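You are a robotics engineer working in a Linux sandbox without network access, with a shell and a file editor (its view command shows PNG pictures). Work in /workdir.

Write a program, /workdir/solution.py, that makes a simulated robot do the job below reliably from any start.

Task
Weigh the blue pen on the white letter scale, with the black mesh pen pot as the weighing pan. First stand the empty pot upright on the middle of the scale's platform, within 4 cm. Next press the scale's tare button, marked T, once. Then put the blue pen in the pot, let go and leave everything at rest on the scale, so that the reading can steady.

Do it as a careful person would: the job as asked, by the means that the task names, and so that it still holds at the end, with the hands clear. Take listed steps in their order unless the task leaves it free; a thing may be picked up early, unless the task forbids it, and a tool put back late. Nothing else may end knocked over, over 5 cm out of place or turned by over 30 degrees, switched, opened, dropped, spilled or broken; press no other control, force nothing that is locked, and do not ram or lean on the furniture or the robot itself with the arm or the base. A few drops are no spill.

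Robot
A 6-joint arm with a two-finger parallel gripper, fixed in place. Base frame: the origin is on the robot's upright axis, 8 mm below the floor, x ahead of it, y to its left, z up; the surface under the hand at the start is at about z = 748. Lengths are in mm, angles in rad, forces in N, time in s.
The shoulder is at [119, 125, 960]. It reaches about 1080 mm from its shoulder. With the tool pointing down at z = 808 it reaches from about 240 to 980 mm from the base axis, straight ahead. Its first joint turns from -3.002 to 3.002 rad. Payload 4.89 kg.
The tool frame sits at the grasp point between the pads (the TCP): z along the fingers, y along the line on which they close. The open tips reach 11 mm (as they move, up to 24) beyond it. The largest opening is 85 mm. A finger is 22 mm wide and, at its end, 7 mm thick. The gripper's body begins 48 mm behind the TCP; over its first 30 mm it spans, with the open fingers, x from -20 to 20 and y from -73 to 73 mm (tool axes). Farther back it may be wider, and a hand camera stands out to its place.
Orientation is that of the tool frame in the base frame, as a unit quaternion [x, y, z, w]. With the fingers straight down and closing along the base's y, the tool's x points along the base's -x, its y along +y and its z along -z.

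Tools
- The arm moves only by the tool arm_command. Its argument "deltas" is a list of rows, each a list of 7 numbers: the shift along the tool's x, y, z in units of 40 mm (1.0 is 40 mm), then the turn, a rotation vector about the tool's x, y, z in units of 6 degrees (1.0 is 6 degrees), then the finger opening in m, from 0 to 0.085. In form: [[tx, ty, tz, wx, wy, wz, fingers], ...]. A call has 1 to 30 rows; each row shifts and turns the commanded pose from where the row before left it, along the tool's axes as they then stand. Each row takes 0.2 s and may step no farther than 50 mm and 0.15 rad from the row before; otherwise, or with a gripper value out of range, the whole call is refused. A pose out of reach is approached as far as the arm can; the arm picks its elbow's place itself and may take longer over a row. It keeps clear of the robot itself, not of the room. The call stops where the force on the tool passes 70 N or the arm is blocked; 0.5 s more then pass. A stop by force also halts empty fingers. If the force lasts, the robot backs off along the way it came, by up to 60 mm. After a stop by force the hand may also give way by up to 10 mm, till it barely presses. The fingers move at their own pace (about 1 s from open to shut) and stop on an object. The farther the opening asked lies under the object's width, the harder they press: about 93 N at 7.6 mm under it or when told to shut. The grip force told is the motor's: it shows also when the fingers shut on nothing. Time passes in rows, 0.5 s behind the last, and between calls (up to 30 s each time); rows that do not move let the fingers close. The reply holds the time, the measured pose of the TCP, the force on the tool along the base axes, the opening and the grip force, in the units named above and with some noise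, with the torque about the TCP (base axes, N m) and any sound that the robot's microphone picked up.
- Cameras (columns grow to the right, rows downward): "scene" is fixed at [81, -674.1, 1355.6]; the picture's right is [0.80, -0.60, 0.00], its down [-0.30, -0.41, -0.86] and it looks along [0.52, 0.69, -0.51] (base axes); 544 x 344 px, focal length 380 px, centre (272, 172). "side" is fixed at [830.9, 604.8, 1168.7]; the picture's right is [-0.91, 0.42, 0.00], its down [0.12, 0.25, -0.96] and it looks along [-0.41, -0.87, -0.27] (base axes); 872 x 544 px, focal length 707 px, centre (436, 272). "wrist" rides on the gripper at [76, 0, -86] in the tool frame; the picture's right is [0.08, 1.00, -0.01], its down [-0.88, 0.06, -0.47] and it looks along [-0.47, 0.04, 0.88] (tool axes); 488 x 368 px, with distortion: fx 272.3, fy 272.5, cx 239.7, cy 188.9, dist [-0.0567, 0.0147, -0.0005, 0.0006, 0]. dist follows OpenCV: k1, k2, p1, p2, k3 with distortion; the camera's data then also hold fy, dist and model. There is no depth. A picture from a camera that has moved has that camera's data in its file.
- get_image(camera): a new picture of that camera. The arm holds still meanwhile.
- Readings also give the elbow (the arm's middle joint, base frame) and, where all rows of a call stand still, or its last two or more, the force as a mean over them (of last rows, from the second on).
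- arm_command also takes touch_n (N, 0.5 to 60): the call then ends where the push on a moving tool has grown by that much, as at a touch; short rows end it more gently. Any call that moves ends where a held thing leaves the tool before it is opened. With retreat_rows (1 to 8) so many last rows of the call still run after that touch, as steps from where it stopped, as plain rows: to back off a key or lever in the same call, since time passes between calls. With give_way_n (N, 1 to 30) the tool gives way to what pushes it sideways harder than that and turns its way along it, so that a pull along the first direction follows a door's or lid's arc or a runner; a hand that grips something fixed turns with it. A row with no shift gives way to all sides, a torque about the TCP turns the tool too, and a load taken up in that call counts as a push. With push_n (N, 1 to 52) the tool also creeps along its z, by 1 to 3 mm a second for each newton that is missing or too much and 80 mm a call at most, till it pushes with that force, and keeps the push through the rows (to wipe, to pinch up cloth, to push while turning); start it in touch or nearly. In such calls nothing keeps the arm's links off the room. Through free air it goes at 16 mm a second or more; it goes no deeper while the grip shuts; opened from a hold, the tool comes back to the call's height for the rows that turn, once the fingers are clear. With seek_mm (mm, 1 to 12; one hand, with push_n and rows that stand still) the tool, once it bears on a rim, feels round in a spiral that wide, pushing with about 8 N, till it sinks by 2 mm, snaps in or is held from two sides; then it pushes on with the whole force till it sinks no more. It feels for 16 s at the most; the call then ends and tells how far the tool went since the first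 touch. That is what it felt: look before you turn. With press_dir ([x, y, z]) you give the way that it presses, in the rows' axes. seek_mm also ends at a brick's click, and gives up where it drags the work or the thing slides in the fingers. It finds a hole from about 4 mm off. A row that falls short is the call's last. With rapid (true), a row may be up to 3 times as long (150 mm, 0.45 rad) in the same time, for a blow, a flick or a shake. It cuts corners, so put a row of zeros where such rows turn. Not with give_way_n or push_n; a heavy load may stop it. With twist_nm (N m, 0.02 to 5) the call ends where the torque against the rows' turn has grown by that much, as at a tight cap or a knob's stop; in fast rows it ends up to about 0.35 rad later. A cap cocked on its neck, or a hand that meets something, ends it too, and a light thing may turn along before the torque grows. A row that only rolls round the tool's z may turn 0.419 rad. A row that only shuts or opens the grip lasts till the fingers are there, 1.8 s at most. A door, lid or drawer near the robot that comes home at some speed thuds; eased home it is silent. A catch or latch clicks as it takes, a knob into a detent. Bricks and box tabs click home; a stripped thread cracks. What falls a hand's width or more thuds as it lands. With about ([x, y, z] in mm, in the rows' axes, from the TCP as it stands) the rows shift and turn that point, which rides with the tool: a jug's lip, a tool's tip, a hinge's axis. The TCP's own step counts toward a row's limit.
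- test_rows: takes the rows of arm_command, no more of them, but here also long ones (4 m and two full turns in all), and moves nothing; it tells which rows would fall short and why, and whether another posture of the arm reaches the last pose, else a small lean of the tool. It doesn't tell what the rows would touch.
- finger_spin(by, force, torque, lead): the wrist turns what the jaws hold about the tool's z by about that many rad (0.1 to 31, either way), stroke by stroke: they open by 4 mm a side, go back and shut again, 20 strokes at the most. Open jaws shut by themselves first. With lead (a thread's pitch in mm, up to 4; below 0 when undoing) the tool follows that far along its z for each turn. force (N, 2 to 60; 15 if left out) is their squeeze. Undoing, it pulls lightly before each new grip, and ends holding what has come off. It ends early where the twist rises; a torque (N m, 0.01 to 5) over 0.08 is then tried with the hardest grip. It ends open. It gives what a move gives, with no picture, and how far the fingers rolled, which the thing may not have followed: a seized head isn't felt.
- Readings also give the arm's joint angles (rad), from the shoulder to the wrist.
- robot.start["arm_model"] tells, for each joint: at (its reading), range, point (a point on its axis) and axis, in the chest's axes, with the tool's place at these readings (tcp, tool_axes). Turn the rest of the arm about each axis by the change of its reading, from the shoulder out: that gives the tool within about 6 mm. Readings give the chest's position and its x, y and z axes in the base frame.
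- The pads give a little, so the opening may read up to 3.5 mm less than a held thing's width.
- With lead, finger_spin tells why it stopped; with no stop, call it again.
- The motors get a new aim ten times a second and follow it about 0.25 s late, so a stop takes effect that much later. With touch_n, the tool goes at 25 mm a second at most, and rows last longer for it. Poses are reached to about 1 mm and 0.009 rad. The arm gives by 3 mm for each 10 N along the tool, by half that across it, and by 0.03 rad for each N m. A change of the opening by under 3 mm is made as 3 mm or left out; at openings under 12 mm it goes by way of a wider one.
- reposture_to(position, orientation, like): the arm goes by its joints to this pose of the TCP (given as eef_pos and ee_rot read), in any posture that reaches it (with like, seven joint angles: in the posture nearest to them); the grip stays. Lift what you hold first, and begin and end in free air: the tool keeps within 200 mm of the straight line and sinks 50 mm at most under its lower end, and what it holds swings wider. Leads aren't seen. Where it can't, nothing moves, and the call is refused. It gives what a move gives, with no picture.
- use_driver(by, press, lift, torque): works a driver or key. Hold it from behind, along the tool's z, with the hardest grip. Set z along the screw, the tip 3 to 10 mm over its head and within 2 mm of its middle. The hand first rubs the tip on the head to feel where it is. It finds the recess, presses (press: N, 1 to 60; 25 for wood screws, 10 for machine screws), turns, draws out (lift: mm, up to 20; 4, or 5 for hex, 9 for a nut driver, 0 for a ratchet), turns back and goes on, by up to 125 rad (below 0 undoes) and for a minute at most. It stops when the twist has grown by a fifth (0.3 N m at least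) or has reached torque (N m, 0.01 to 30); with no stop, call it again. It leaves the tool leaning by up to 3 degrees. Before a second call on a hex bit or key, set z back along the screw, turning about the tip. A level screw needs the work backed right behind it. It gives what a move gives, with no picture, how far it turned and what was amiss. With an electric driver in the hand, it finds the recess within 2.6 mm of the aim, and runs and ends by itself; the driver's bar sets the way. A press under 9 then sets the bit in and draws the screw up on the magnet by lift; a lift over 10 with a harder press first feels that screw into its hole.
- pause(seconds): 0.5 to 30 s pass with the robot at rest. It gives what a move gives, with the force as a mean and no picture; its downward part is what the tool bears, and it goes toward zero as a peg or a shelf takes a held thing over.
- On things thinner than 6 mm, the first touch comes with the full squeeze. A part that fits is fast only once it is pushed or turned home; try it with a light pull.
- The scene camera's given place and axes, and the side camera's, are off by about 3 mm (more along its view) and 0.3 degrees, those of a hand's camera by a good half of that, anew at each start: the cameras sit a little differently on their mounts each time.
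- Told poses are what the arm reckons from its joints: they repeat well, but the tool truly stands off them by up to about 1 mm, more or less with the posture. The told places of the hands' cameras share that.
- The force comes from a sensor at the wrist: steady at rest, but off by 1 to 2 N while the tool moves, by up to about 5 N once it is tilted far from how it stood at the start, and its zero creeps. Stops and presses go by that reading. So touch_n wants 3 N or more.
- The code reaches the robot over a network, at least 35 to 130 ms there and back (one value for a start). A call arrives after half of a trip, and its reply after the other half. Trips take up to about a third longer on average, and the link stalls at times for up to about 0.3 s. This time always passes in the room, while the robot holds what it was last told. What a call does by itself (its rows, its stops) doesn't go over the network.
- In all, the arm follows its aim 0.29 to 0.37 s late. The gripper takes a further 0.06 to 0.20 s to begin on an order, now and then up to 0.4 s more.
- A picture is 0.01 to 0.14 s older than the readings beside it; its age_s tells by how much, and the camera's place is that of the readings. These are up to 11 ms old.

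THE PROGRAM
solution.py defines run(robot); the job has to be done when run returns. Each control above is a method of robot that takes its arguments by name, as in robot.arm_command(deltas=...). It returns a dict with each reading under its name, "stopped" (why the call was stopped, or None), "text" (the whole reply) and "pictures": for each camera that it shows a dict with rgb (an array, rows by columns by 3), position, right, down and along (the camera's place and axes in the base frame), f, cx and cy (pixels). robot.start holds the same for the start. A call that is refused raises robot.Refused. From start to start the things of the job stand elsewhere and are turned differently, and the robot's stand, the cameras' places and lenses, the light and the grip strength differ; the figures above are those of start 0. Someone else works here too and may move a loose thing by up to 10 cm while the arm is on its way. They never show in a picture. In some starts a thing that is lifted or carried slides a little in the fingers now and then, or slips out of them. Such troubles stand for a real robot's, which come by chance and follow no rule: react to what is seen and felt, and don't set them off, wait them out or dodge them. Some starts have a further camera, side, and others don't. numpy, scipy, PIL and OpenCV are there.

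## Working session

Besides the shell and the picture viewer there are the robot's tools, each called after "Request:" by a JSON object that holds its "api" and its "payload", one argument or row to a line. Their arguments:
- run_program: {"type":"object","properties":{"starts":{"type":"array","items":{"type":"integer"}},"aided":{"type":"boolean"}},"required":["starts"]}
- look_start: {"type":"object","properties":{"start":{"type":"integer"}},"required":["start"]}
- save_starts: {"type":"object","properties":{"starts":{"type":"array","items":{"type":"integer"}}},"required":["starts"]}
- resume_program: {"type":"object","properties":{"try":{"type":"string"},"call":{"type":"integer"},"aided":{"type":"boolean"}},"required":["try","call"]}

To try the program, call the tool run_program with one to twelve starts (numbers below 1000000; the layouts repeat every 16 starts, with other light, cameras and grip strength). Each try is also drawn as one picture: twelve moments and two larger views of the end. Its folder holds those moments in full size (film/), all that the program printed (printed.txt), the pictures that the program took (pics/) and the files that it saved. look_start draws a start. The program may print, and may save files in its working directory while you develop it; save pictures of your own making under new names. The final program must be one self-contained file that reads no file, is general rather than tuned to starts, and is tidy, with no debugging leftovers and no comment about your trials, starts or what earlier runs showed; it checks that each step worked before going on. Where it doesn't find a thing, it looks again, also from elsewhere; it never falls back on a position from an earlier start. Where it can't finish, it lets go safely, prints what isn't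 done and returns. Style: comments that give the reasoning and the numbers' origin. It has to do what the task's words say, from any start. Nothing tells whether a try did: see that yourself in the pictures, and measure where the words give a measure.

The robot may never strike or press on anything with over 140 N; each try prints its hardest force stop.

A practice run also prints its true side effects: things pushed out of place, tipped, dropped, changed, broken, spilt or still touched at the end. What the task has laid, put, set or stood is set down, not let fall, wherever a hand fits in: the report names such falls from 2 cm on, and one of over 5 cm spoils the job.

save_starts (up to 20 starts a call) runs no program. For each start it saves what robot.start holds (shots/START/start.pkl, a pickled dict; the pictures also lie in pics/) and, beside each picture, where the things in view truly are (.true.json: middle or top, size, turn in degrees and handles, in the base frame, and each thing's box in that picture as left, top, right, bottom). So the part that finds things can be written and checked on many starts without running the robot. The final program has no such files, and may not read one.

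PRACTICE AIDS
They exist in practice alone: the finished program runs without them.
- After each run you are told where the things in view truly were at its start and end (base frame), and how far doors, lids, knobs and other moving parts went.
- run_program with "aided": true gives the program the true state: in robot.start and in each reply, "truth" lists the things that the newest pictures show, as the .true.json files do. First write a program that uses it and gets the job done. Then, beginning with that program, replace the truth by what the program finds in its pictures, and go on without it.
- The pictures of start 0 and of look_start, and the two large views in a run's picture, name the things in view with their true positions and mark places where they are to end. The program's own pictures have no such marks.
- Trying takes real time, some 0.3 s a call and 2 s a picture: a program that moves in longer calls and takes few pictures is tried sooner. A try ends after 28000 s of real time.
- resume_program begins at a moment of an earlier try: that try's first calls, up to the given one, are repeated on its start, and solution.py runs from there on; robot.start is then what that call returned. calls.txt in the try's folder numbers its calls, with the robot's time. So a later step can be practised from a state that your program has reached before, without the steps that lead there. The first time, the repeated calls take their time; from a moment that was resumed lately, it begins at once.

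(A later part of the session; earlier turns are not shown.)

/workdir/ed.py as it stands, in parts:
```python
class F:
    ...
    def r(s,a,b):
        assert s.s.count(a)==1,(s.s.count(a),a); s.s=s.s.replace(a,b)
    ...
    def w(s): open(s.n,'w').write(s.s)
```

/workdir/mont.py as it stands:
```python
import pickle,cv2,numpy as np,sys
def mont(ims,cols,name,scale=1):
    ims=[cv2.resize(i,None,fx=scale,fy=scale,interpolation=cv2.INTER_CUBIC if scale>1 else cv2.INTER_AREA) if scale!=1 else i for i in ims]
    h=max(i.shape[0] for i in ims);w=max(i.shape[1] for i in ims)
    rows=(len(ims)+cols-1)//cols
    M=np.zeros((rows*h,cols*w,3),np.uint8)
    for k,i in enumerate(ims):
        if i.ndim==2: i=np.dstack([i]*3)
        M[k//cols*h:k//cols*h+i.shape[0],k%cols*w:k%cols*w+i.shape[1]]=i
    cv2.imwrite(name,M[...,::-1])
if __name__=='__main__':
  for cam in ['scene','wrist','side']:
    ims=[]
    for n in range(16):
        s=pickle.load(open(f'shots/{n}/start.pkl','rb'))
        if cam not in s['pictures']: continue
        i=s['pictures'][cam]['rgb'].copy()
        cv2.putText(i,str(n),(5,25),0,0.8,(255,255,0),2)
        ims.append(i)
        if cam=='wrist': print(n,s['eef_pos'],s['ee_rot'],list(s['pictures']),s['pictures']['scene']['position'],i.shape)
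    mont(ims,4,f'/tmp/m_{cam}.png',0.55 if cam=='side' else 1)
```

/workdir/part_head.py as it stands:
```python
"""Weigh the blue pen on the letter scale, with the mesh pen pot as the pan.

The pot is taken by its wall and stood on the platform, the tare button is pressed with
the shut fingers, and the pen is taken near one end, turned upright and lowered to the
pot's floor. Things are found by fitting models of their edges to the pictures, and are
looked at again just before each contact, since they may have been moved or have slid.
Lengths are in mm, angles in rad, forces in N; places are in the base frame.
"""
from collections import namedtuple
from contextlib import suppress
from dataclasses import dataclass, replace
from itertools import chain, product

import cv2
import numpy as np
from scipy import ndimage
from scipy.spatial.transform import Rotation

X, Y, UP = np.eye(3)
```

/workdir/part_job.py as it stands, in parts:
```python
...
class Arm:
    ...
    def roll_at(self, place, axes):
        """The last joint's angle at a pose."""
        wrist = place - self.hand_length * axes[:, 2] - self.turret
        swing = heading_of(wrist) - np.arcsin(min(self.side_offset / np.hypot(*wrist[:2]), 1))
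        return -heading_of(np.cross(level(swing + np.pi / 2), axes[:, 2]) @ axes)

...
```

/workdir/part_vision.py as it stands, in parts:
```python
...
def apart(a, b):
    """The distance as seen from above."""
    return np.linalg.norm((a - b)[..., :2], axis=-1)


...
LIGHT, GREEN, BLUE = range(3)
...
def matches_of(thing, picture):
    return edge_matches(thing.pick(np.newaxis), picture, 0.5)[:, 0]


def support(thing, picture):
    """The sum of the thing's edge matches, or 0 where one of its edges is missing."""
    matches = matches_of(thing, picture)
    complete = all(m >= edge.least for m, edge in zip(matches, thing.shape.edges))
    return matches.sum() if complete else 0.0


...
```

```bash
cd /workdir && cat part_debug.py build.sh ed.py dbg.py ml.py hist.py t_find.py; ls runs
```

```text
# ======== debug wrapper (practice only)
import pickle as _pk, sys as _sys, builtins as _b
_run=run; _LOG=[]; _T={}; _S={'t':0}; _F=[]
def _w(*a):
    _b.print(f"[{_S['t']}]",*a,file=_F[0],flush=True)
def print(*a):
    _b.print(f"[{_S['t']}]",*[str(x)[:110] for x in a]); _w('PRINT',*a)
class _R:
    def __init__(s,r): s.r=r; s.start=r.start; s.Refused=r.Refused; s.n=0; s.take(r.start)
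    def take(s,r):
        for t in (r.get('truth') or []): _T[t['name']]=t
        if 'eef_pos' in r: s.last=r; _S['t']=r['t']
        if r.get('sound'): _w('SOUND',r['sound'])
        return r
    def arm_command(s,**k):
        s.n+=1; r=s.take(s.r.arm_command(**k)); f=_sys._getframe(3)
        if f.f_code.co_name=='move': f=f.f_back
        _w('#',s.n,f.f_code.co_name,len(k['deltas']),k.get('touch_n',''),r['eef_pos'],r['wrist_force'],r['finger_gap'],'j7',r['joint angles'][-1],(r['stopped'] or '')[:50]); return r
    def pause(s,**k): s.n+=1; return s.take(s.r.pause(**k))
    def get_image(s,camera):
        s.n+=1; r=s.take(s.r.get_image(camera=camera)); f=_sys._getframe(2)
        if f.f_code.co_name=='view': f=f.f_back
        _LOG.append(dict(tag=f.f_code.co_name,cam=camera,pic=r['pictures'][camera],p=np.array(s.last['eef_pos']),R=Rotation.from_quat(s.last['ee_rot']).as_matrix(),gap=max(0,s.last['finger_gap']),T=dict(_T)))
        _w('pic',len(_LOG)-1,camera,f.f_code.co_name); return r
def _err(t):
    try:
        if t.shape is POT: return (t.point(50.5*UP)-_T['pen pot']['centre']).round(1),'tilt',round(np.degrees(angle_between(t.axes[:,2],UP)),1),_T['pen pot']['tilt'],(t.size*[82,82,101]-_T['pen pot']['size']).round(1)[1:]
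        if t.shape is PEN: return (t.origin-_T['pen']['centre']).round(1),'pitch',round(np.degrees(np.arcsin(t.axes[2,0])),1),_T['pen']['tilt'],round(t.size[0]*146-_T['pen']['size'][0],1)
        return (t.point(PLATFORM)-_T['letter scale pan']['top']).round(1),(t.point(BUTTON)-_T['letter scale tare button']['handles'][0]).round(1)
    except KeyError: return t.origin.round(1),t.axes[:,2 if t.shape is POT else 0].round(2),t.size.round(3)
def _after(owner,name,fn):
    o=getattr(owner,name) if owner else globals()[name]
    def g(*a,**k):
        r=o(*a,**k); fn(r,*a); return r
    setattr(owner,name,g) if owner else globals().__setitem__(name,g)
_after(Job,'triangulate',lambda r,s,x:_w('TRI',x.shape.name,*(_err(r) if r else [None])))
_after(Job,'locate_pot',lambda r,s,*a:_w('POT',*_err(s.pot)))
_after(Job,'close_in',lambda r,s,*a:_w('HOVER',r.shape.name,*_err(r)))
_after(Job,'check_hold',lambda r,s,*a:_w('HOLD',s.hold.thing.shape.name,*_err(s.in_hand()),matches_of(s.in_hand(),r).round(2),s.hold.thing.point(s.hold.spot).round(1)))
_after(Job,'pen_grasp_cost',lambda r,s,e,p:_w('COST',e,round(r,2)))
_after(None,'reading_width',lambda r,*a:_w('WIDTH',r))
_after(None,'find_pen_in_pot',lambda r,*a:_w('INPOT',r))
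def run(robot):
    _F.append(open('trace.txt','w'))
    try: _run(_R(robot))
    finally: _pk.dump(_LOG,open('log.pkl','wb'))
cd /workdir; cat part_head.py part_vision.py part_job.py > solution.py; [ "$1" = d ] && cat part_debug.py >> solution.py; python3 -c "import ast;ast.parse(open('solution.py').read())"; wc -l solution.py
class F:
    def __init__(s,n): s.n=n; s.s=open(n).read()
    def r(s,a,b):
        assert s.s.count(a)==1,(s.s.count(a),a); s.s=s.s.replace(a,b)
    def cut(s,a,b,new):
        i=s.s.index(a); j=s.s.index(b,i) if b else len(s.s); s.s=s.s[:i]+new+s.s[j:]
    def w(s): open(s.n,'w').write(s.s)
exec(open('/workdir/part_head.py').read()+open('/workdir/part_vision.py').read())
import pickle,time
from tr import truth,start
from mont import mont
def mk(e): 
    p=Picture(e['pic'],hand_boxes(e['p'],e['R'],e['gap']) if e['cam']=='wrist' else ()); p.rgb=e['pic']['rgb']; return p
def sp(n,cam):
    s=start(n)
    if cam not in s['pictures']: return None
    return mk(dict(pic=s['pictures'][cam],p=np.array(s['eef_pos']),R=Rotation.from_quat(s['ee_rot']).as_matrix(),gap=s['finger_gap'],cam=cam))
def ms(t,p):
    r=edge_matches(Thing(t.shape,t.origin[None],t.axes[None],t.size[None]),p,.5)
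    return (r[0] if isinstance(r,tuple) else r)[:,0].round(2)
def draw(p,things,tag=''):
    i=p.rgb.copy(); m=np.isnan(p.layers[...,0]); i[m]=i[m]*.6+np.array([70,0,0])
    for t in things:
        if t is None: continue
        for e in t.shape.edges:
            for q in p.pixels(t.point(e.line[:,0])): cv2.circle(i,tuple(int(round(v)) for v in np.clip(q,-999,9999)),1,(0,255,0),-1)
    cv2.putText(i,tag,(5,22),0,.7,(255,255,0),2)
    return i
def tpos(T,sh):
    if sh is POT: t=T['pen pot']; return at_height(t['centre'],t['foot_top_z'][0])
    if sh is PEN: return np.array(T['pen']['centre'])
    t=T['letter scale pan']; return np.array(t['top'])+level(np.radians(t['yaw']-90))*18*t['size'][0]/150
import sys,pickle,re
from mont import *
L=pickle.load(open(sys.argv[1]+'/log.pkl','rb'))
pat=sys.argv[2] if len(sys.argv)>2 else '.'
ims=[]
for n,e in enumerate(L):
    if re.search(pat,f"{n}:"+e['tag']+':'+e['cam']):
        i=e['pic']['rgb'].copy()
        if i.shape[1]>488: i=cv2.resize(i,None,fx=488/i.shape[1],fy=488/i.shape[1],interpolation=cv2.INTER_AREA)
        cv2.putText(i,f"{n}:"+e['tag'],(5,22),0,0.7,(255,255,0),2); ims.append(i)
mont(ims,int(sys.argv[3]) if len(sys.argv)>3 else 4,'/tmp/a.png',float(sys.argv[4]) if len(sys.argv)>4 else 1)
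import pickle,sys
L=pickle.load(open(sys.argv[1]+'/log.pkl','rb')); last={}
for n,e in enumerate(L):
    for k in ('pen pot','pen','letter scale'):
        t=e['T'].get(k)
        if t:
            v=(t['centre'],t['yaw'],t['tilt'])
            if last.get(k)!=v: print(n,e['tag'],k,*v)
            last[k]=v
from dbg import *
import sys
np.set_printoptions(suppress=True,linewidth=200)
for cam in sys.argv[1].split(','):
  for sh in (SCALE,POT,PEN):
    E=[];M=[];t0=time.time();miss=[]
    for n in range(int(sys.argv[2]),int(sys.argv[3])):
        T=truth(n);p=sp(n,cam)
        if p is None: continue
        o=tpos(T,sh)
        t=find(sh,p,730 if sh is SCALE else o[2])
        vis=np.isfinite(p.read(o[None,None],0))[0,0]
        if t is None:
            if vis: miss.append(n)
            continue
        q=p.eye+(t.origin-p.eye)*(o[2]-p.eye[2])/(t.origin[2]-p.eye[2]); e=apart(q,o)
        if e>20: print('  WRONG',cam,sh.name,n,t.origin.round(),o,ms(t,p),t.size.round(2))
        else: E.append(e);M.append(ms(t,p))
    print(cam,sh.name,'found',len(E),'err',np.mean(E).round(1),np.max(E).round(1),'min',np.min(M,0),'med',np.median(M,0).round(2),'miss',miss,'time',round(time.time()-t0))
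002_start0
003_start0
004_start0
005_start0
005_start14
006_start0
006_start5
007_start1
007_start12
007_start15
007_start5
```

```bash
cd /workdir && sed -n 312,365p part_job.py; cat runs/007_start5/trace.txt | grep -v '^\[[0-9.]*\] #' | grep -v pic | head -80
```

```text
    # ---- holding things

    def in_tool_frame(self, thing):
        arm = self.arm
        return replace(thing, origin=(thing.origin - arm.place) @ arm.axes,
                       axes=arm.axes.T @ thing.axes)

    def holding(self):
        """Whether the thing is still there: empty fingers shut to 0, the pot's wall leaves 5 mm."""
        return self.hold is not None and self.arm.gap > 1.5

    def in_hand(self):
        """The held thing in the base frame."""
        arm, thing = self.arm, self.hold.thing
        if not self.holding():
            raise Setback(f"the {thing.shape.name} has slipped out of the fingers")
        return replace(thing, origin=arm.place + arm.axes @ thing.origin, axes=arm.axes @ thing.axes)

    def take(self, thing, spot, long_axis, widths):
        """Shut the fingers on the thing's spot, if a last look shows it between them."""
        arm = self.arm
        seen = find_again(thing, arm.look())
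        if not seen or apart(seen.point(spot), thing.point(spot)) > 7:
            raise Setback(f"the {thing.shape.name} is not between the fingers")
        arm.grip(0)
        arm.wait(0.5)
        if not widths[0] < arm.gap < widths[1]:
            raise Setback(f"the fingers did not shut on the {thing.shape.name}")
        # The jaws centre the spot and line the thing up with the pads.
        held = self.in_tool_frame(seen)
        along = held.axes @ long_axis
        axes = turn_onto(along, along * (1, 0, 1)) @ held.axes
        origin = held.point(spot) * (1, 0, 1) - axes @ (spot * held.size)
        self.hold = Hold(replace(held, origin=origin, axes=axes), spot, arm.place, arm.axes)

    def check_hold(self, shift, turn):
        """See how the held thing sits now; a wider search catches a larger slide."""
        picture = self.arm.look()
        expected = self.in_hand()
        seen, far = (fit(expected, [picture], np.multiply(shift, wide), np.multiply(turn, wide),
                         pivot=self.hold.spot, slack=2.5 * wide) for wide in (1, 3))
        if support(far, picture) > support(seen, picture) + 0.1:
            seen = far
        if support(seen, picture):
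            self.hold = self.hold._replace(thing=self.in_tool_frame(seen))
        return picture

    def tcp_for(self, spot, target, axes):
        """Where the TCP has to be for a spot of the held thing to lie on the target."""
        return target - axes @ self.hold.thing.point(spot)

    def release(self):
        """Open the fingers and draw them out along their own length."""
[12.6] TRI scale [-0.6  1.8  0.6] [-0.5  1.2  0. ]
[25.6] POT [-0.4  0.9  1.6] tilt 0.0 0 [-1.7 -0.9]
[37.6] HOVER pot [1.3 0.1 1.6] tilt 0.0 0 [-1.7 -0.9]
[41.5] PRINT Setback: the pot is not between the fingers.
[54.3] POT [-0.7  1.   1.9] tilt 0.0 0 [-1.7 -0.9]
[65.0] HOVER pot [1.2 0.3 1.9] tilt 0.0 0 [-1.7 -0.9]
[69.3] PRINT Setback: the pot is not between the fingers.
[82.2] POT [-0.6  1.   1.6] tilt 0.0 0 [-1.7 -0.9]
[92.5] HOVER pot [1.4 0.3 1.6] tilt 0.0 0 [-1.7 -0.9]
[96.4] PRINT Setback: the pot is not between the fingers.
[109.2] POT [-0.6  0.9  1.7] tilt 0.0 0 [-1.7 -0.9]
[119.8] HOVER pot [1.2 0.2 1.7] tilt 0.0 0 [-1.7 -0.9]
[123.7] PRINT Setback: the pot is not between the fingers.
[136.1] POT [-0.2  0.9  1.5] tilt 0.0 0 [-1.7 -0.9]
[146.4] HOVER pot [ 1.4 -0.1  1.5] tilt 0.0 0 [-1.7 -0.9]
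[156.4] HOLD pot [ 1.9  0.  -0.5] tilt 0.8 0 [-1.7 -0.9] [0.51 0.45 0.4 ] [ 2.3  1.9 -5.1]
[160.6] HOLD pot [ 3.2 -2.1 -1. ] tilt 1.5 0 [-1.7 -0.9] [0.41 0.34 0.36] [ 0.9  3.6 -4.2]
[164.8] HOLD pot [ 2.7 -1.2 -1.8] tilt 1.5 0 [-1.7 -0.9] [0.38 0.45 0.38] [ 0.8  3.2 -4.2]
[168.0] HOLD pot [ 2.9 -1.7 -1. ] tilt 2.2 0 [-1.7 -0.9] [0.49 0.45 0.37] [ 0.5  3.9 -4.5]
[184.2] POT [0.4 0.9 1.5] tilt 0.0 0 [-1.7 -0.9]
[191.0] WIDTH 49.0
[202.1] HOVER scale [-1.3  2.2  0.6] [-1.3  1.6  0. ]
[220.8] WIDTH 29.5
[235.8] TRI pen [1.3 2.1 2.1] pitch 0.5 0 -4.2
[237.8] COST 1 2.47
[237.8] COST -1 3.0
[249.3] HOVER pen [-0.3  1.2  2.1] pitch 0.5 0 -4.2
[264.9] PRINT Setback: a move was stopped in row 13: the held thing left the tool.
[275.9] POT [0.5 0.9 1.4] tilt 0.0 0 [-1.7 -0.9]
[275.9] INPOT False
[289.9] TRI pen [0.7 1.3 1.9] pitch 0.8 54 -3.4
[292.2] COST 1 1.59
[292.2] COST -1 1.06
[302.1] HOVER pen [ 1.5 -1.2  1.9] pitch 0.8 54 -3.4
[314.5] PRINT Setback: a move was stopped in row 5: the held thing left the tool.
[329.0] POT [0.4 0.9 1.5] tilt 0.0 0 [-1.7 -0.9]
[329.0] INPOT False
[343.4] TRI pen [1.1 1.7 1.9] pitch 0.5 18 -4.0
[345.6] COST 1 1.61
[345.6] COST -1 1.05
[355.5] HOVER pen [ 1.8 -1.3  1.9] pitch 0.5 18 -4.0
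[374.6] HOLD pen [-0.9  3.7 -0.5] pitch 76.8 75 -4.0 [0.85 0.32 0.79 0.97 0.75] [-4.7  1.4 18.6]
[378.7] HOLD pen [-1.4  2.7  0.4] pitch 75.0 74 -4.0 [0.86 0.32 0.78 0.95 0.73] [-4.6  1.4 18.5]
[400.4] POT [-0.5  0.9  1.8] tilt 0.0 0 [-1.7 -0.9]
[400.4] INPOT True
[406.9] POT [-0.6  0.8  1.7] tilt 0.0 0 [-1.7 -0.9]
[416.5] PRINT Done: the pen rests in the pot on the tared scale.
```

```bash
cd /workdir && python3 - <<'E'
from ed import F
f=F('part_vision.py'); f.r("3.5, 9, LIGHT, -0.6, 0.35)])","3.5, 9, LIGHT, -0.6, 0.22)])"); f.w()
f=F('part_job.py')
f.r("""        if support(far, picture) > support(seen, picture) + 0.1:
            seen = far
        if support(seen, picture):
""","""        if matches_of(far, picture).sum() > matches_of(seen, picture).sum() + 0.1:
            seen = far
        # The fingers hide some of the edges, so only the rim or the barrel has to show.
        if matches_of(seen, picture)[0] >= seen.shape.edges[0].least:
""")
f.r("ATTEMPTS = 6","ATTEMPTS = 8")
f.w()
E
python3 t_find.py wrist,scene,side 0 20; sh build.sh d
```

```text
wrist scale found 18 err 2.5 4.5 min [0.7  0.48 0.62 0.64] med [0.84 0.6  0.7  0.74] miss [8, 16] time 12
wrist pot found 18 err 2.1 5.3 min [0.43 0.24 0.51] med [0.54 0.44 0.58] miss [16] time 17
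wrist pen found 12 err 3.2 6.2 min [0.59 0.5  0.53 0.49 0.13] med [0.66 0.64 0.59 0.62 0.28] miss [] time 19
scene scale found 20 err 5.4 10.0 min [0.63 0.37 0.7  0.67] med [0.8  0.58 0.78 0.79] miss [] time 13
scene pot found 20 err 5.4 11.7 min [0.46 0.28 0.67] med [0.62 0.56 0.74] miss [] time 20
scene pen found 20 err 4.9 9.7 min [0.41 0.55 0.3  0.64 0.02] med [0.64 0.78 0.52 0.8  0.22] miss [] time 22
side scale found 17 err 3.9 8.5 min [0.51 0.46 0.65 0.71] med [0.59 0.58 0.75 0.8 ] miss [14, 16, 19] time 15
side pot found 20 err 3.0 10.5 min [0.56 0.33 0.53] med [0.72 0.68 0.68] miss [] time 20
side pen found 18 err 4.5 10.8 min [ 0.42  0.64  0.3   0.41 -0.1 ] med [0.61 0.76 0.51 0.72 0.12] miss [14, 16] time 22
1126 solution.py
```

Request:
{"api": "run_program", "payload": {
  "starts": [2,3,4,6,7,8,9,10,11,13],
  "aided": true
}}

```text
start 2: the program ran to its end; ended at 202 s after 142 calls; force stops 0; side effects: none; picture: runs/008_start2/film.png
truly, at the start (base frame, mm): pen pot middle [662.0, 101.0, 788.0], turned -36.0 degrees; letter scale pan top [679.0, -192.0, 757.0], turned -78.0 degrees; letter scale tare button middle [586.0, -269.0, 758.0], slid to -0.0 (shut 0.0, open 2.0); pen middle [543.0, -418.0, 743.0], turned 87.0 degrees
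truly, at the end (base frame, mm): pen pot middle [678.0, -193.0, 807.0], turned -34.0 degrees; letter scale pan top [679.0, -192.0, 757.0], turned -78.0 degrees; letter scale tare button middle [586.0, -269.0, 758.0], slid to -0.0 (shut 0.0, open 2.0); pen middle [685.0, -191.0, 820.0], turned 170.0 degrees; letter scale middle [661.0, -196.0, 747.0], turned -78.0 degrees; pencil middle [414.0, -462.0, 742.0], turned -75.0 degrees
truly, parts that move: letter scale tare button slides from 0 (shut) to 2 (open) mm: -0 at the start, -0 to -0 on the way, -0 at the end; letterbox door turns from 0 (shut) to 112 (open) degrees: 0 at the start, 0 to 0 on the way, 0 at the end; top drawer slides from 0 (shut) to 389 (open) mm: 0 at the start, 0 to 0 on the way, 0 at the end; middle drawer slides from 0 (shut) to 389 (open) mm: 0 at the start, 0 to 0 on the way, 0 at the end
[201.9] Done: the pen rests in the pot on the tared scale.

start 3: the program ran to its end; ended at 203 s after 144 calls; force stops 0; side effects: none; picture: runs/008_start3/film.png
truly, at the start (base frame, mm): pen pot middle [600.0, 55.0, 739.0], turned 65.0 degrees; letter scale pan top [681.0, -219.0, 709.0], turned -103.0 degrees; letter scale tare button middle [571.0, -249.0, 710.0], slid to -0.0 (shut 0.0, open 2.0); pen middle [507.0, -346.0, 696.0], turned 22.0 degrees; letter scale middle [664.0, -216.0, 700.0], turned -103.0 degrees; ink pad middle [693.0, -465.0, 699.0], turned -128.0 degrees; pencil middle [391.0, -527.0, 695.0], turned -117.0 degrees
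truly, at the end (base frame, mm): pen pot middle [683.0, -218.0, 756.0], turned 63.0 degrees; letter scale pan top [681.0, -219.0, 709.0], turned -103.0 degrees; letter scale tare button middle [571.0, -249.0, 710.0], slid to -0.0 (shut 0.0, open 2.0); pen middle [689.0, -220.0, 770.0], turned -16.0 degrees; letter scale middle [664.0, -216.0, 700.0], turned -103.0 degrees
truly, parts that move: letter scale tare button slides from 0 (shut) to 2 (open) mm: -0 at the start, -0 to -0 on the way, -0 at the end; letterbox lock turns from 0 (shut) to 90 (open) degrees: 0 at the start, 0 to 0 on the way, 0 at the end; letterbox door turns from 0 (shut) to 112 (open) degrees: 0 at the start, 0 to 0 on the way, 0 at the end; top drawer slides from 0 (shut) to 370 (open) mm: 0 at the start, 0 to 0 on the way, 0 at the end
[202.5] Done: the pen rests in the pot on the tared scale.

start 4: the program ran to its end; ended at 203 s after 142 calls; force stops 0; side effects: none; picture: runs/008_start4/film.png
truly, at the start (base frame, mm): pen pot middle [549.0, 82.0, 733.0], turned 97.0 degrees; letter scale pan top [624.0, -96.0, 703.0], turned -85.0 degrees; letter scale tare button middle [530.0, -158.0, 704.0], slid to -0.0 (shut 0.0, open 2.0); pen middle [519.0, -279.0, 690.0], turned 42.0 degrees; letter scale middle [607.0, -98.0, 694.0], turned -85.0 degrees; pencil middle [406.0, -431.0, 689.0], turned -115.0 degrees
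truly, at the end (base frame, mm): pen pot middle [623.0, -95.0, 750.0], turned 98.0 degrees; letter scale tare button middle [530.0, -158.0, 704.0], slid to -0.0 (shut 0.0, open 2.0); pen middle [628.0, -96.0, 763.0], turned 170.0 degrees; letter scale middle [607.0, -98.0, 694.0], turned -85.0 degrees; black key middle [814.0, 144.0, 822.0], turned 1.0 degrees
truly, parts that move: letter scale tare button slides from 0 (shut) to 2 (open) mm: -0 at the start, -0 to -0 on the way, -0 at the end; letterbox door turns from 0 (shut) to 112 (open) degrees: 0 at the start, 0 to 0 on the way, 0 at the end; top drawer slides from 0 (shut) to 364 (open) mm: 0 at the start, 0 to 0 on the way, 0 at the end; letterbox lock turns from 0 (shut) to 90 (open) degrees: 0 at the start, 0 to 0 on the way, 0 at the end
[203.4] Done: the pen rests in the pot on the tared scale.

start 6: the program ran to its end; ended at 191 s after 142 calls; force stops 0; side effects: none; picture: runs/008_start6/film.png
truly, at the start (base frame, mm): pen pot middle [512.0, 207.0, 793.0], turned 90.0 degrees; letter scale pan top [642.0, -1.0, 761.0], turned -105.0 degrees; letter scale tare button middle [523.0, -28.0, 762.0], slid to -0.0 (shut 0.0, open 2.0); pen middle [472.0, -203.0, 748.0], turned -78.0 degrees; black key middle [813.0, 267.0, 890.0], turned 4.0 degrees; letterbox lock middle [830.0, 260.0, 890.0], turned to 0.0 degrees (shut 0.0, open 90.0); letter scale middle [624.0, 3.0, 752.0], turned -105.0 degrees; letterbox door middle [817.0, 329.0, 885.0], turned to 0.0 degrees (shut 0.0, open 112.0)
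truly, at the end (base frame, mm): pen pot middle [641.0, 1.0, 812.0], turned 90.0 degrees; letter scale pan top [642.0, -1.0, 761.0], turned -105.0 degrees; letter scale tare button middle [523.0, -28.0, 762.0], slid to -0.0 (shut 0.0, open 2.0); pen middle [647.0, 4.0, 826.0], turned 11.0 degrees; letter scale middle [624.0, 3.0, 752.0], turned -105.0 degrees; pencil middle [414.0, -301.0, 746.0], turned -105.0 degrees
truly, parts that move: letter scale tare button slides from 0 (shut) to 2 (open) mm: -0 at the start, -0 to -0 on the way, -0 at the end; letterbox lock turns from 0 (shut) to 90 (open) degrees: 0 at the start, 0 to 0 on the way, 0 at the end; letterbox door turns from 0 (shut) to 112 (open) degrees: 0 at the start, 0 to 0 on the way, 0 at the end
[191.3] Done: the pen rests in the pot on the tared scale.

start 7: the program ran to its end; ended at 199 s after 142 calls; force stops 0; side effects: none; picture: runs/008_start7/film.png
truly, at the start (base frame, mm): pen pot middle [638.0, 84.0, 718.0], turned 14.0 degrees; letter scale pan top [770.0, -208.0, 690.0], turned -109.0 degrees; letter scale tare button middle [661.0, -225.0, 691.0], slid to -0.0 (shut 0.0, open 2.0); pen middle [536.0, -326.0, 678.0], turned 118.0 degrees; black key middle [879.0, 101.0, 806.0], turned -2.0 degrees; letterbox door middle [889.0, 156.0, 801.0], turned to 0.0 degrees (shut 0.0, open 112.0)
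truly, at the end (base frame, mm): pen pot middle [770.0, -205.0, 735.0], turned 12.0 degrees; letter scale pan top [770.0, -208.0, 690.0], turned -109.0 degrees; letter scale tare button middle [661.0, -225.0, 691.0], slid to -0.0 (shut 0.0, open 2.0); pen middle [774.0, -206.0, 748.0], turned 164.0 degrees; letter scale middle [754.0, -203.0, 681.0], turned -109.0 degrees
truly, parts that move: letter scale tare button slides from 0 (shut) to 2 (open) mm: -0 at the start, -0 to -0 on the way, -0 at the end; letterbox door turns from 0 (shut) to 112 (open) degrees: 0 at the start, 0 to 0 on the way, 0 at the end; letterbox lock turns from 0 (shut) to 90 (open) degrees: 0 at the start, 0 to 0 on the way, 0 at the end
[198.6] Done: the pen rests in the pot on the tared scale.

start 8: the program ran to its end; ended at 240 s after 170 calls; force stops 0; side effects: none; picture: runs/008_start8/film.png
truly, at the start (base frame, mm): pen pot middle [545.0, 60.0, 747.0], turned 81.0 degrees; letter scale pan top [659.0, -185.0, 717.0], turned -92.0 degrees; letter scale tare button middle [556.0, -234.0, 718.0], slid to -0.0 (shut 0.0, open 2.0); pen middle [522.0, -374.0, 704.0], turned 113.0 degrees; black key middle [845.0, 200.0, 838.0], turned 2.0 degrees; letterbox door middle [852.0, 258.0, 833.0], turned to 0.0 degrees (shut 0.0, open 112.0); letterbox middle [896.0, 259.0, 841.0], turned -88.0 degrees
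truly, at the end (base frame, mm): pen pot middle [657.0, -183.0, 764.0], turned 81.0 degrees; letter scale pan top [659.0, -185.0, 717.0], turned -92.0 degrees; letter scale tare button middle [556.0, -234.0, 718.0], slid to -0.0 (shut 0.0, open 2.0); pen middle [662.0, -185.0, 778.0], turned -9.0 degrees; letter scale middle [642.0, -185.0, 708.0], turned -92.0 degrees; ink pad middle [694.0, -369.0, 707.0], turned -105.0 degrees
truly, parts that move: letter scale tare button slides from 0 (shut) to 2 (open) mm: -0 at the start, -0 to -0 on the way, -0 at the end; letterbox door turns from 0 (shut) to 112 (open) degrees: 0 at the start, 0 to 0 on the way, 0 at the end; top drawer slides from 0 (shut) to 369 (open) mm: 0 at the start, 0 to 0 on the way, 0 at the end; desk lamp switch slides from 0 (shut) to 2 (open) mm: -0 at the start, -0 to -0 on the way, -0 at the end
[136.4] Setback: the pen is no longer where it was.
[239.8] Done: the pen rests in the pot on the tared scale.

start 9: the program ran to its end; ended at 194 s after 138 calls; force stops 0; side effects: none; picture: runs/008_start9/film.png
truly, at the start (base frame, mm): pen pot middle [630.0, -16.0, 744.0], turned 136.0 degrees; letter scale pan top [674.0, -209.0, 714.0], turned -91.0 degrees; letter scale tare button middle [573.0, -260.0, 715.0], slid to -0.0 (shut 0.0, open 2.0); pen middle [551.0, -488.0, 702.0], turned -89.0 degrees; letter scale middle [657.0, -209.0, 705.0], turned -91.0 degrees; pencil middle [492.0, -498.0, 700.0], turned -98.0 degrees; ink pad middle [698.0, -438.0, 704.0], turned -93.0 degrees
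truly, at the end (base frame, mm): pen pot middle [674.0, -209.0, 761.0], turned 135.0 degrees; letter scale pan top [674.0, -209.0, 714.0], turned -91.0 degrees; letter scale tare button middle [573.0, -260.0, 715.0], slid to -0.0 (shut 0.0, open 2.0); pen middle [679.0, -204.0, 774.0], turned 179.0 degrees; letter scale middle [657.0, -209.0, 705.0], turned -91.0 degrees
truly, parts that move: letter scale tare button slides from 0 (shut) to 2 (open) mm: -0 at the start, -0 to -0 on the way, -0 at the end; letterbox door turns from 0 (shut) to 112 (open) degrees: 0 at the start, 0 to 0 on the way, 0 at the end; top drawer slides from 0 (shut) to 365 (open) mm: 0 at the start, 0 to 0 on the way, 0 at the end; middle drawer slides from 0 (shut) to 365 (open) mm: 0 at the start, 0 to 0 on the way, 0 at the end
[193.6] Done: the pen rests in the pot on the tared scale.

start 10: the program ran to its end; ended at 205 s after 142 calls; force stops 0; side effects: none; picture: runs/008_start10/film.png
truly, at the start (base frame, mm): pen pot middle [614.0, 18.0, 787.0], turned -178.0 degrees; letter scale pan top [707.0, -270.0, 755.0], turned -108.0 degrees; letter scale tare button middle [587.0, -290.0, 756.0], slid to -0.0 (shut 0.0, open 2.0); pen middle [553.0, -445.0, 741.0], turned 71.0 degrees
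truly, at the end (base frame, mm): pen pot middle [706.0, -269.0, 806.0], turned -178.0 degrees; letter scale pan top [707.0, -270.0, 755.0], turned -108.0 degrees; letter scale tare button middle [587.0, -290.0, 756.0], slid to -0.0 (shut 0.0, open 2.0); pen middle [720.0, -278.0, 826.0], turned 158.0 degrees; letter scale middle [689.0, -265.0, 746.0], turned -108.0 degrees
truly, parts that move: letter scale tare button slides from 0 (shut) to 2 (open) mm: -0 at the start, -0 to -0 on the way, -0 at the end; letterbox door turns from 0 (shut) to 112 (open) degrees: 0 at the start, 0 to 0 on the way, 0 at the end
[205.3] Done: the pen rests in the pot on the tared scale.

start 11: the program ran to its end; ended at 198 s after 142 calls; force stops 0; side effects: none; picture: runs/008_start11/film.png
truly, at the start (base frame, mm): pen pot middle [511.0, -36.0, 718.0], turned -146.0 degrees; letter scale pan top [713.0, -151.0, 689.0], turned -83.0 degrees; letter scale tare button middle [622.0, -214.0, 690.0], slid to -0.0 (shut 0.0, open 2.0); pen middle [436.0, -274.0, 677.0], turned 112.0 degrees; letter scale middle [696.0, -153.0, 681.0], turned -83.0 degrees; pencil middle [535.0, -429.0, 676.0], turned -70.0 degrees
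truly, at the end (base frame, mm): pen pot middle [709.0, -150.0, 735.0], turned -145.0 degrees; letter scale pan top [713.0, -151.0, 689.0], turned -83.0 degrees; letter scale tare button middle [622.0, -214.0, 690.0], slid to -0.0 (shut 0.0, open 2.0); pen middle [713.0, -155.0, 748.0], turned 163.0 degrees; letter scale middle [696.0, -153.0, 681.0], turned -83.0 degrees
truly, parts that move: letter scale tare button slides from 0 (shut) to 2 (open) mm: -0 at the start, -0 to -0 on the way, -0 at the end; letterbox door turns from 0 (shut) to 112 (open) degrees: 0 at the start, 0 to 0 on the way, 0 at the end; letterbox lock turns from 0 (shut) to 90 (open) degrees: 0 at the start, 0 to 0 on the way, 0 at the end
[198.0] Done: the pen rests in the pot on the tared scale.

start 13: the program ran to its end; ended at 208 s after 137 calls; force stops 0; side effects: none; picture: runs/008_start13/film.png
truly, at the start (base frame, mm): pen pot middle [549.0, -48.0, 717.0], turned 178.0 degrees; letter scale pan top [652.0, -221.0, 688.0], turned -79.0 degrees; letter scale tare button middle [568.0, -289.0, 689.0], slid to -0.0 (shut 0.0, open 2.0); pen middle [498.0, -384.0, 676.0], turned -148.0 degrees; letter scale middle [636.0, -224.0, 680.0], turned -79.0 degrees; pencil middle [542.0, -490.0, 675.0], turned -70.0 degrees; ink pad middle [710.0, -388.0, 678.0], turned -68.0 degrees
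truly, at the end (base frame, mm): pen pot middle [650.0, -222.0, 733.0], turned 178.0 degrees; letter scale pan top [652.0, -221.0, 688.0], turned -79.0 degrees; letter scale tare button middle [568.0, -289.0, 689.0], slid to -0.0 (shut 0.0, open 2.0); pen middle [661.0, -232.0, 750.0], turned -23.0 degrees; letter scale middle [636.0, -224.0, 680.0], turned -79.0 degrees
truly, parts that move: letter scale tare button slides from 0 (shut) to 2 (open) mm: -0 at the start, -0 to -0 on the way, -0 at the end; letterbox door turns from 0 (shut) to 112 (open) degrees: 0 at the start, 0 to 0 on the way, 0 at the end; top drawer slides from 0 (shut) to 350 (open) mm: 0 at the start, 0 to 0 on the way, 0 at the end; middle drawer slides from 0 (shut) to 350 (open) mm: 0 at the start, 0 to 0 on the way, 0 at the end
[208.0] Done: the pen rests in the pot on the tared scale.
```

```bash
cd /workdir && for n in 2 3 4 6 7 8 9 10 11 13; do echo "== $n"; grep -E 'WIDTH|HOLD pen|COST|SOUND|TRI|PRINT' runs/008_start$n/trace.txt | cut -c1-150; done
```

```text
== 2
[13.4] TRI scale [-1.5 -0.9  0.2] [-0.7 -1.   0.5]
[85.2] WIDTH 49.0
[116.2] WIDTH 29.5
[130.2] TRI pen [-2.7 -1.1  0.5] pitch 0.3 0 -4.2
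[132.7] COST 1 0.52
[132.7] COST -1 2.31
[159.7] HOLD pen [-0.5 -1.7  0.2] pitch -73.5 75 -4.2 [0.81 0.67 0.83 0.77 0.65] [-7.4 -1.5 21.7]
[163.7] HOLD pen [-0.4 -1.9 -0.4] pitch -75.2 77 -4.2 [0.82 0.86 0.82 0.78 0.66] [-7.3 -1.8 21.7]
[201.9] PRINT Done: the pen rests in the pot on the tared scale.
== 3
[11.7] TRI scale [ 1.3  0.1 -1.6] [ 1.4 -0.4 -1.4]
[85.7] WIDTH 49.5
[114.9] WIDTH 29.5
[129.2] TRI pen [ 1.1  0.5 -1.6] pitch 1.0 0 -3.3
[131.8] COST 1 4.59
[131.8] COST -1 4.0
[159.3] HOLD pen [ 1.5 -0.3 -0.7] pitch 76.5 74 -3.3 [0.72 0.31 0.69 0.99 0.61] [-4.9 -1.5 21.9]
[163.2] HOLD pen [ 1.6  0.3 -1.7] pitch 76.0 73 -3.3 [0.72 0.16 0.64 0.98 0.58] [-4.8 -1.6 21.7]
[202.5] PRINT Done: the pen rests in the pot on the tared scale.
== 4
[12.2] TRI scale [-1.9  1.1 -0.5] [-1.7  1.  -0.2]
[83.2] WIDTH 49.5
[113.7] WIDTH 29.5
[127.4] TRI pen [-2.1  2.5  0.7] pitch 0.6 0 -3.2
[129.9] COST 1 1.29
[129.9] COST -1 4.25
[160.8] HOLD pen [-1.2 -0.6  0.3] pitch -73.6 76 -3.2 [0.72 0.87 0.82 0.72 0.59] [-7.  -0.9 21.4]
[165.1] HOLD pen [-1.7 -0.4 -0.1] pitch -75.2 77 -3.2 [0.7  0.88 0.82 0.73 0.56] [-6.7 -0.8 21. ]
[203.4] PRINT Done: the pen rests in the pot on the tared scale.
== 6
[12.4] TRI scale [-0.7 -0.  -0.9] [-0.1  0.3 -1.5]
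[79.6] WIDTH 49.0
[107.9] WIDTH 29.0
[122.9] TRI pen [ 0.8  1.2 -0.6] pitch 0.3 0 -4.2
[125.2] COST 1 2.32
[125.2] COST -1 0.43
[151.2] HOLD pen [-0.8  2.1 -0.8] pitch 76.9 74 -4.2 [0.79 0.33 0.79 0.99 0.71] [-4.2  0.6 19.6]
[154.8] HOLD pen [-1.8  2.  -0.6] pitch 75.4 73 -4.2 [0.8  0.32 0.78 0.99 0.67] [-4.1  0.5 19.2]
[191.3] PRINT Done: the pen rests in the pot on the tared scale.
== 7
[12.8] TRI scale [0.9 0.2 2.2] [ 1.8 -0.9  2.4]
[84.2] WIDTH 49.0
[114.2] WIDTH 29.5
[128.4] TRI pen [-0.1 -1.5  2. ] pitch 0.6 0 -3.1
[130.8] COST 1 0.17
[130.8] COST -1 2.85
[156.7] HOLD pen [-0.6 -0.9  2.9] pitch -75.1 79 -3.1 [0.76 0.83 0.84 0.74 0.55] [-5.5 -0.1 19.4]
[160.5] HOLD pen [-0.1 -1.1  3. ] pitch -74.8 79 -3.1 [0.74 0.83 0.78 0.74 0.56] [-6.  -0.1 20.4]
[198.6] PRINT Done: the pen rests in the pot on the tared scale.
== 8
[13.7] TRI scale [-0.7  0.6  0.8] [-0.1 -0.3  1. ]
[83.6] WIDTH 49.0
[112.8] WIDTH 29.5
[127.0] TRI pen [-0.7 -0.8  1.4] pitch -0.3 0 -3.9
[129.4] COST 1 0.19
[129.4] COST -1 2.82
[136.4] PRINT Setback: the pen is no longer where it was.
[163.6] TRI pen [-1.1 -0.1  1.5] pitch -0.1 0 -3.7
[166.1] COST 1 4.19
[166.1] COST -1 2.79
[198.4] HOLD pen [-0.9  3.2 -0. ] pitch 78.5 75 -3.7 [0.8  0.   0.81 0.99 0.67] [-3.8  1.6 17.5]
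[202.1] HOLD pen [-1.7  2.6  0.6] pitch 74.2 72 -3.7 [0.81 0.   0.84 0.95 0.66] [-4.3  1.  17.6]
[239.8] PRINT Done: the pen rests in the pot on the tared scale.
== 9
[11.2] TRI scale [-1.2 -1.8 -2.5] [ 0.1 -3.2 -3.3]
[76.0] WIDTH 49.0
[105.0] WIDTH 29.5
[119.8] TRI pen [-0.5 -1.2 -2.3] pitch 0.3 0 -3.4
[122.1] COST 1 2.48
[122.1] COST -1 2.5
[152.3] HOLD pen [ 1.3 -3.2  0.4] pitch -73.8 76 -3.4 [0.68 0.87 0.77 0.66 0.47] [-7.4 -2.9 24.7]
[156.1] HOLD pen [ 0.9 -3.4  0. ] pitch -74.4 76 -3.4 [0.7  0.85 0.76 0.65 0.47] [-7.3 -2.8 24.7]
[193.6] PRINT Done: the pen rests in the pot on the tared scale.
== 10
[14.7] TRI scale [-2.  -0.9  0.1] [-1.6 -1.4 -0.5]
[87.5] WIDTH 49.0
[117.5] WIDTH 30.0
[132.1] TRI pen [-3.1 -0.5  1.1] pitch 0.5 0 -4.3
[134.5] COST 1 0.74
[134.5] COST -1 2.01
[162.6] HOLD pen [-0.9 -2.2  1.1] pitch -74.2 76 -4.3 [0.78 0.73 0.84 0.83 0.63] [-5.8 -1.4 22.4]
[166.4] HOLD pen [-0.4 -1.7  1.2] pitch -74.8 77 -4.3 [0.79 0.86 0.83 0.79 0.63] [-5.9 -1.2 22.6]
[205.3] PRINT Done: the pen rests in the pot on the tared scale.
== 11
[11.6] TRI scale [-4.1  0.4  0.2] [-2.8 -0.3  0.4]
[82.3] WIDTH 49.0
[112.8] WIDTH 29.5
[127.0] TRI pen [-3.7 -0.3 -0.1] pitch 0.2 0 -4.4
[129.5] COST 1 0.18
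[129.5] COST -1 2.78
[155.9] HOLD pen [-1.9 -0.5 -0.3] pitch -72.4 76 -4.4 [0.77 0.85 0.79 0.7  0.6 ] [-6.  -0.4 22.9]
[159.6] HOLD pen [-1.3 -0.9  0. ] pitch -75.6 78 -4.4 [0.77 0.84 0.79 0.7  0.59] [-5.8 -0.6 22.4]
[198.0] PRINT Done: the pen rests in the pot on the tared scale.
== 13
[12.1] TRI scale [-2.2 -0.2 -0.5] [-2.1 -0.6 -0.4]
[81.2] WIDTH 49.0
[114.0] WIDTH 29.5
[128.8] TRI pen [-1.5 -0.6  1. ] pitch 1.6 0 -3.2
[131.4] COST 1 7.22
[131.4] COST -1 4.38
[163.7] HOLD pen [-1.   1.  -1.4] pitch 75.4 73 -3.2 [0.82 0.   0.81 0.72 0.63] [-5.3 -0.2 19.5]
[167.9] HOLD pen [-1.6  1.2 -1.8] pitch 75.0 73 -3.2 [0.83 0.   0.81 0.82 0.57] [-5.2  0.5 19.6]
[208.0] PRINT Done: the pen rests in the pot on the tared scale.
```

View /workdir/runs/008_start10/film.png

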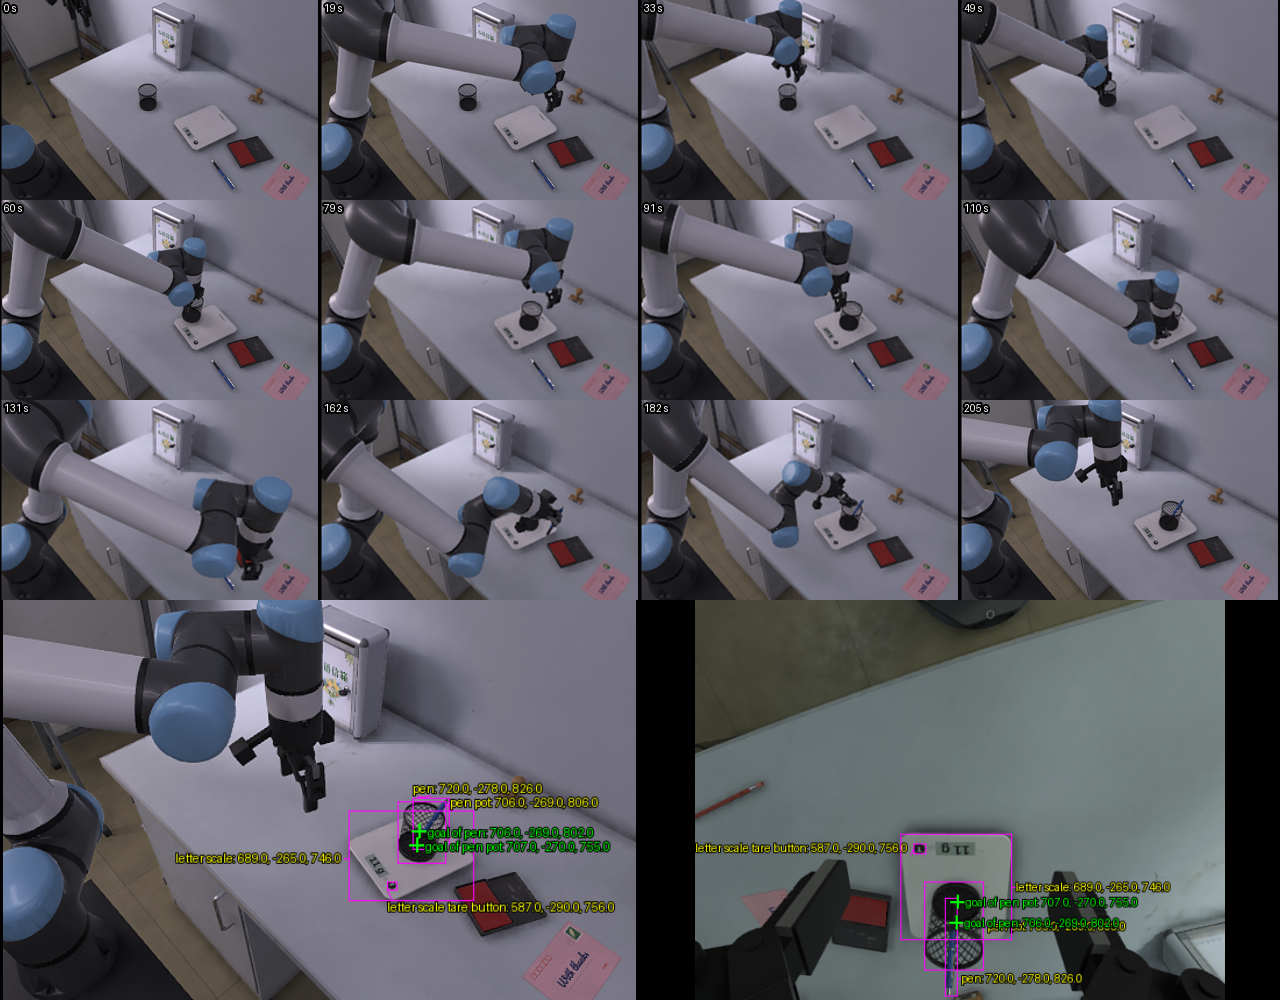

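```bash
cd /workdir && python3 hist.py runs/008_start8; python3 ml.py runs/008_start13 'pick_pen|close_in|take' 3; grep -n "failed_ends" part_job.py
```

```text
0 look_around pen pot [545.0, 60.0, 747.0] 81.0 0
0 look_around pen [522.0, -374.0, 704.0] 113.0 0
2 triangulate letter scale [642.0, -185.0, 708.0] -92.0 0
11 check_hold pen pot [543.0, 59.0, 775.0] 81.0 0
13 check_hold pen pot [590.0, -40.0, 776.0] 81.0 0
15 check_hold pen pot [637.0, -140.0, 777.0] 81.0 0
17 check_hold pen pot [657.0, -183.0, 776.0] 81.0 0
18 measure_pot pen pot [657.0, -183.0, 764.0] 81.0 0
31 close_in pen [487.0, -321.0, 704.0] 113.0 0
41 check_hold pen [524.0, -261.0, 902.0] -16.0 75
42 check_hold pen [673.0, -190.0, 902.0] -15.0 72
43 measure_pot pen [662.0, -185.0, 778.0] -9.0 54
163:        self.failed_ends = []
559:                + 4 * self.failed_ends.count(end))
568:        self.failed_ends.append(end)  # till this grasp has worked
578:        self.failed_ends.clear()
```

View /tmp/a.png

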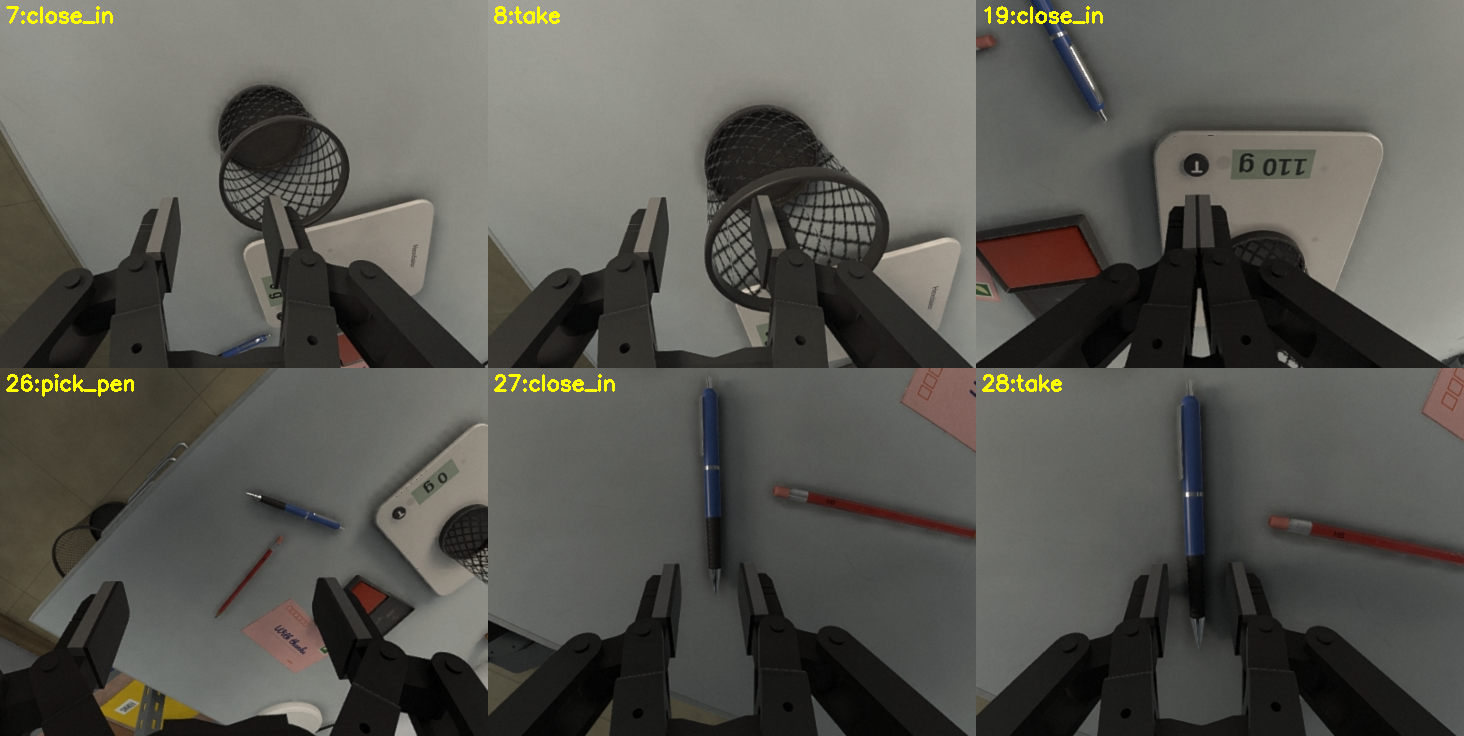

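```bash
cd /workdir && python3 - <<'E'
from ed import F
f=F('part_job.py')
if 'failed_ends' in f.s:
    f.r("        self.failed_ends = []\n","        self.tried = []  # grasps of the pen so far: the free end, and where the pen lay\n")
    f.r("""        return (abs(self.arm.roll_at(place, axes)) + outreach + 3 * cluttered + 3 * (room < 25)
                + 4 * self.failed_ends.count(end))
""","""        failures = sum(end == other and apart(origin, self.pen.origin) < 10
                       for other, origin in self.tried)
        return (abs(self.arm.roll_at(place, axes)) + outreach + 3 * cluttered + 3 * (room < 25)
                + 4 * failures)
""")
    f.r("        self.failed_ends.append(end)  # till this grasp has worked\n","        self.tried.append((end, self.pen.origin))\n")
    f.r("        self.failed_ends.clear()\n","")
    f.w()
E
grep -n "tried" part_job.py; sh build.sh d
```

```text
7:    """An attempt went wrong, but the step may be tried again."""
163:        self.tried = []  # grasps of the pen so far: the free end, and where the pen lay
559:                       for other, origin in self.tried)
570:        self.tried.append((end, self.pen.origin))
1127 solution.py
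```

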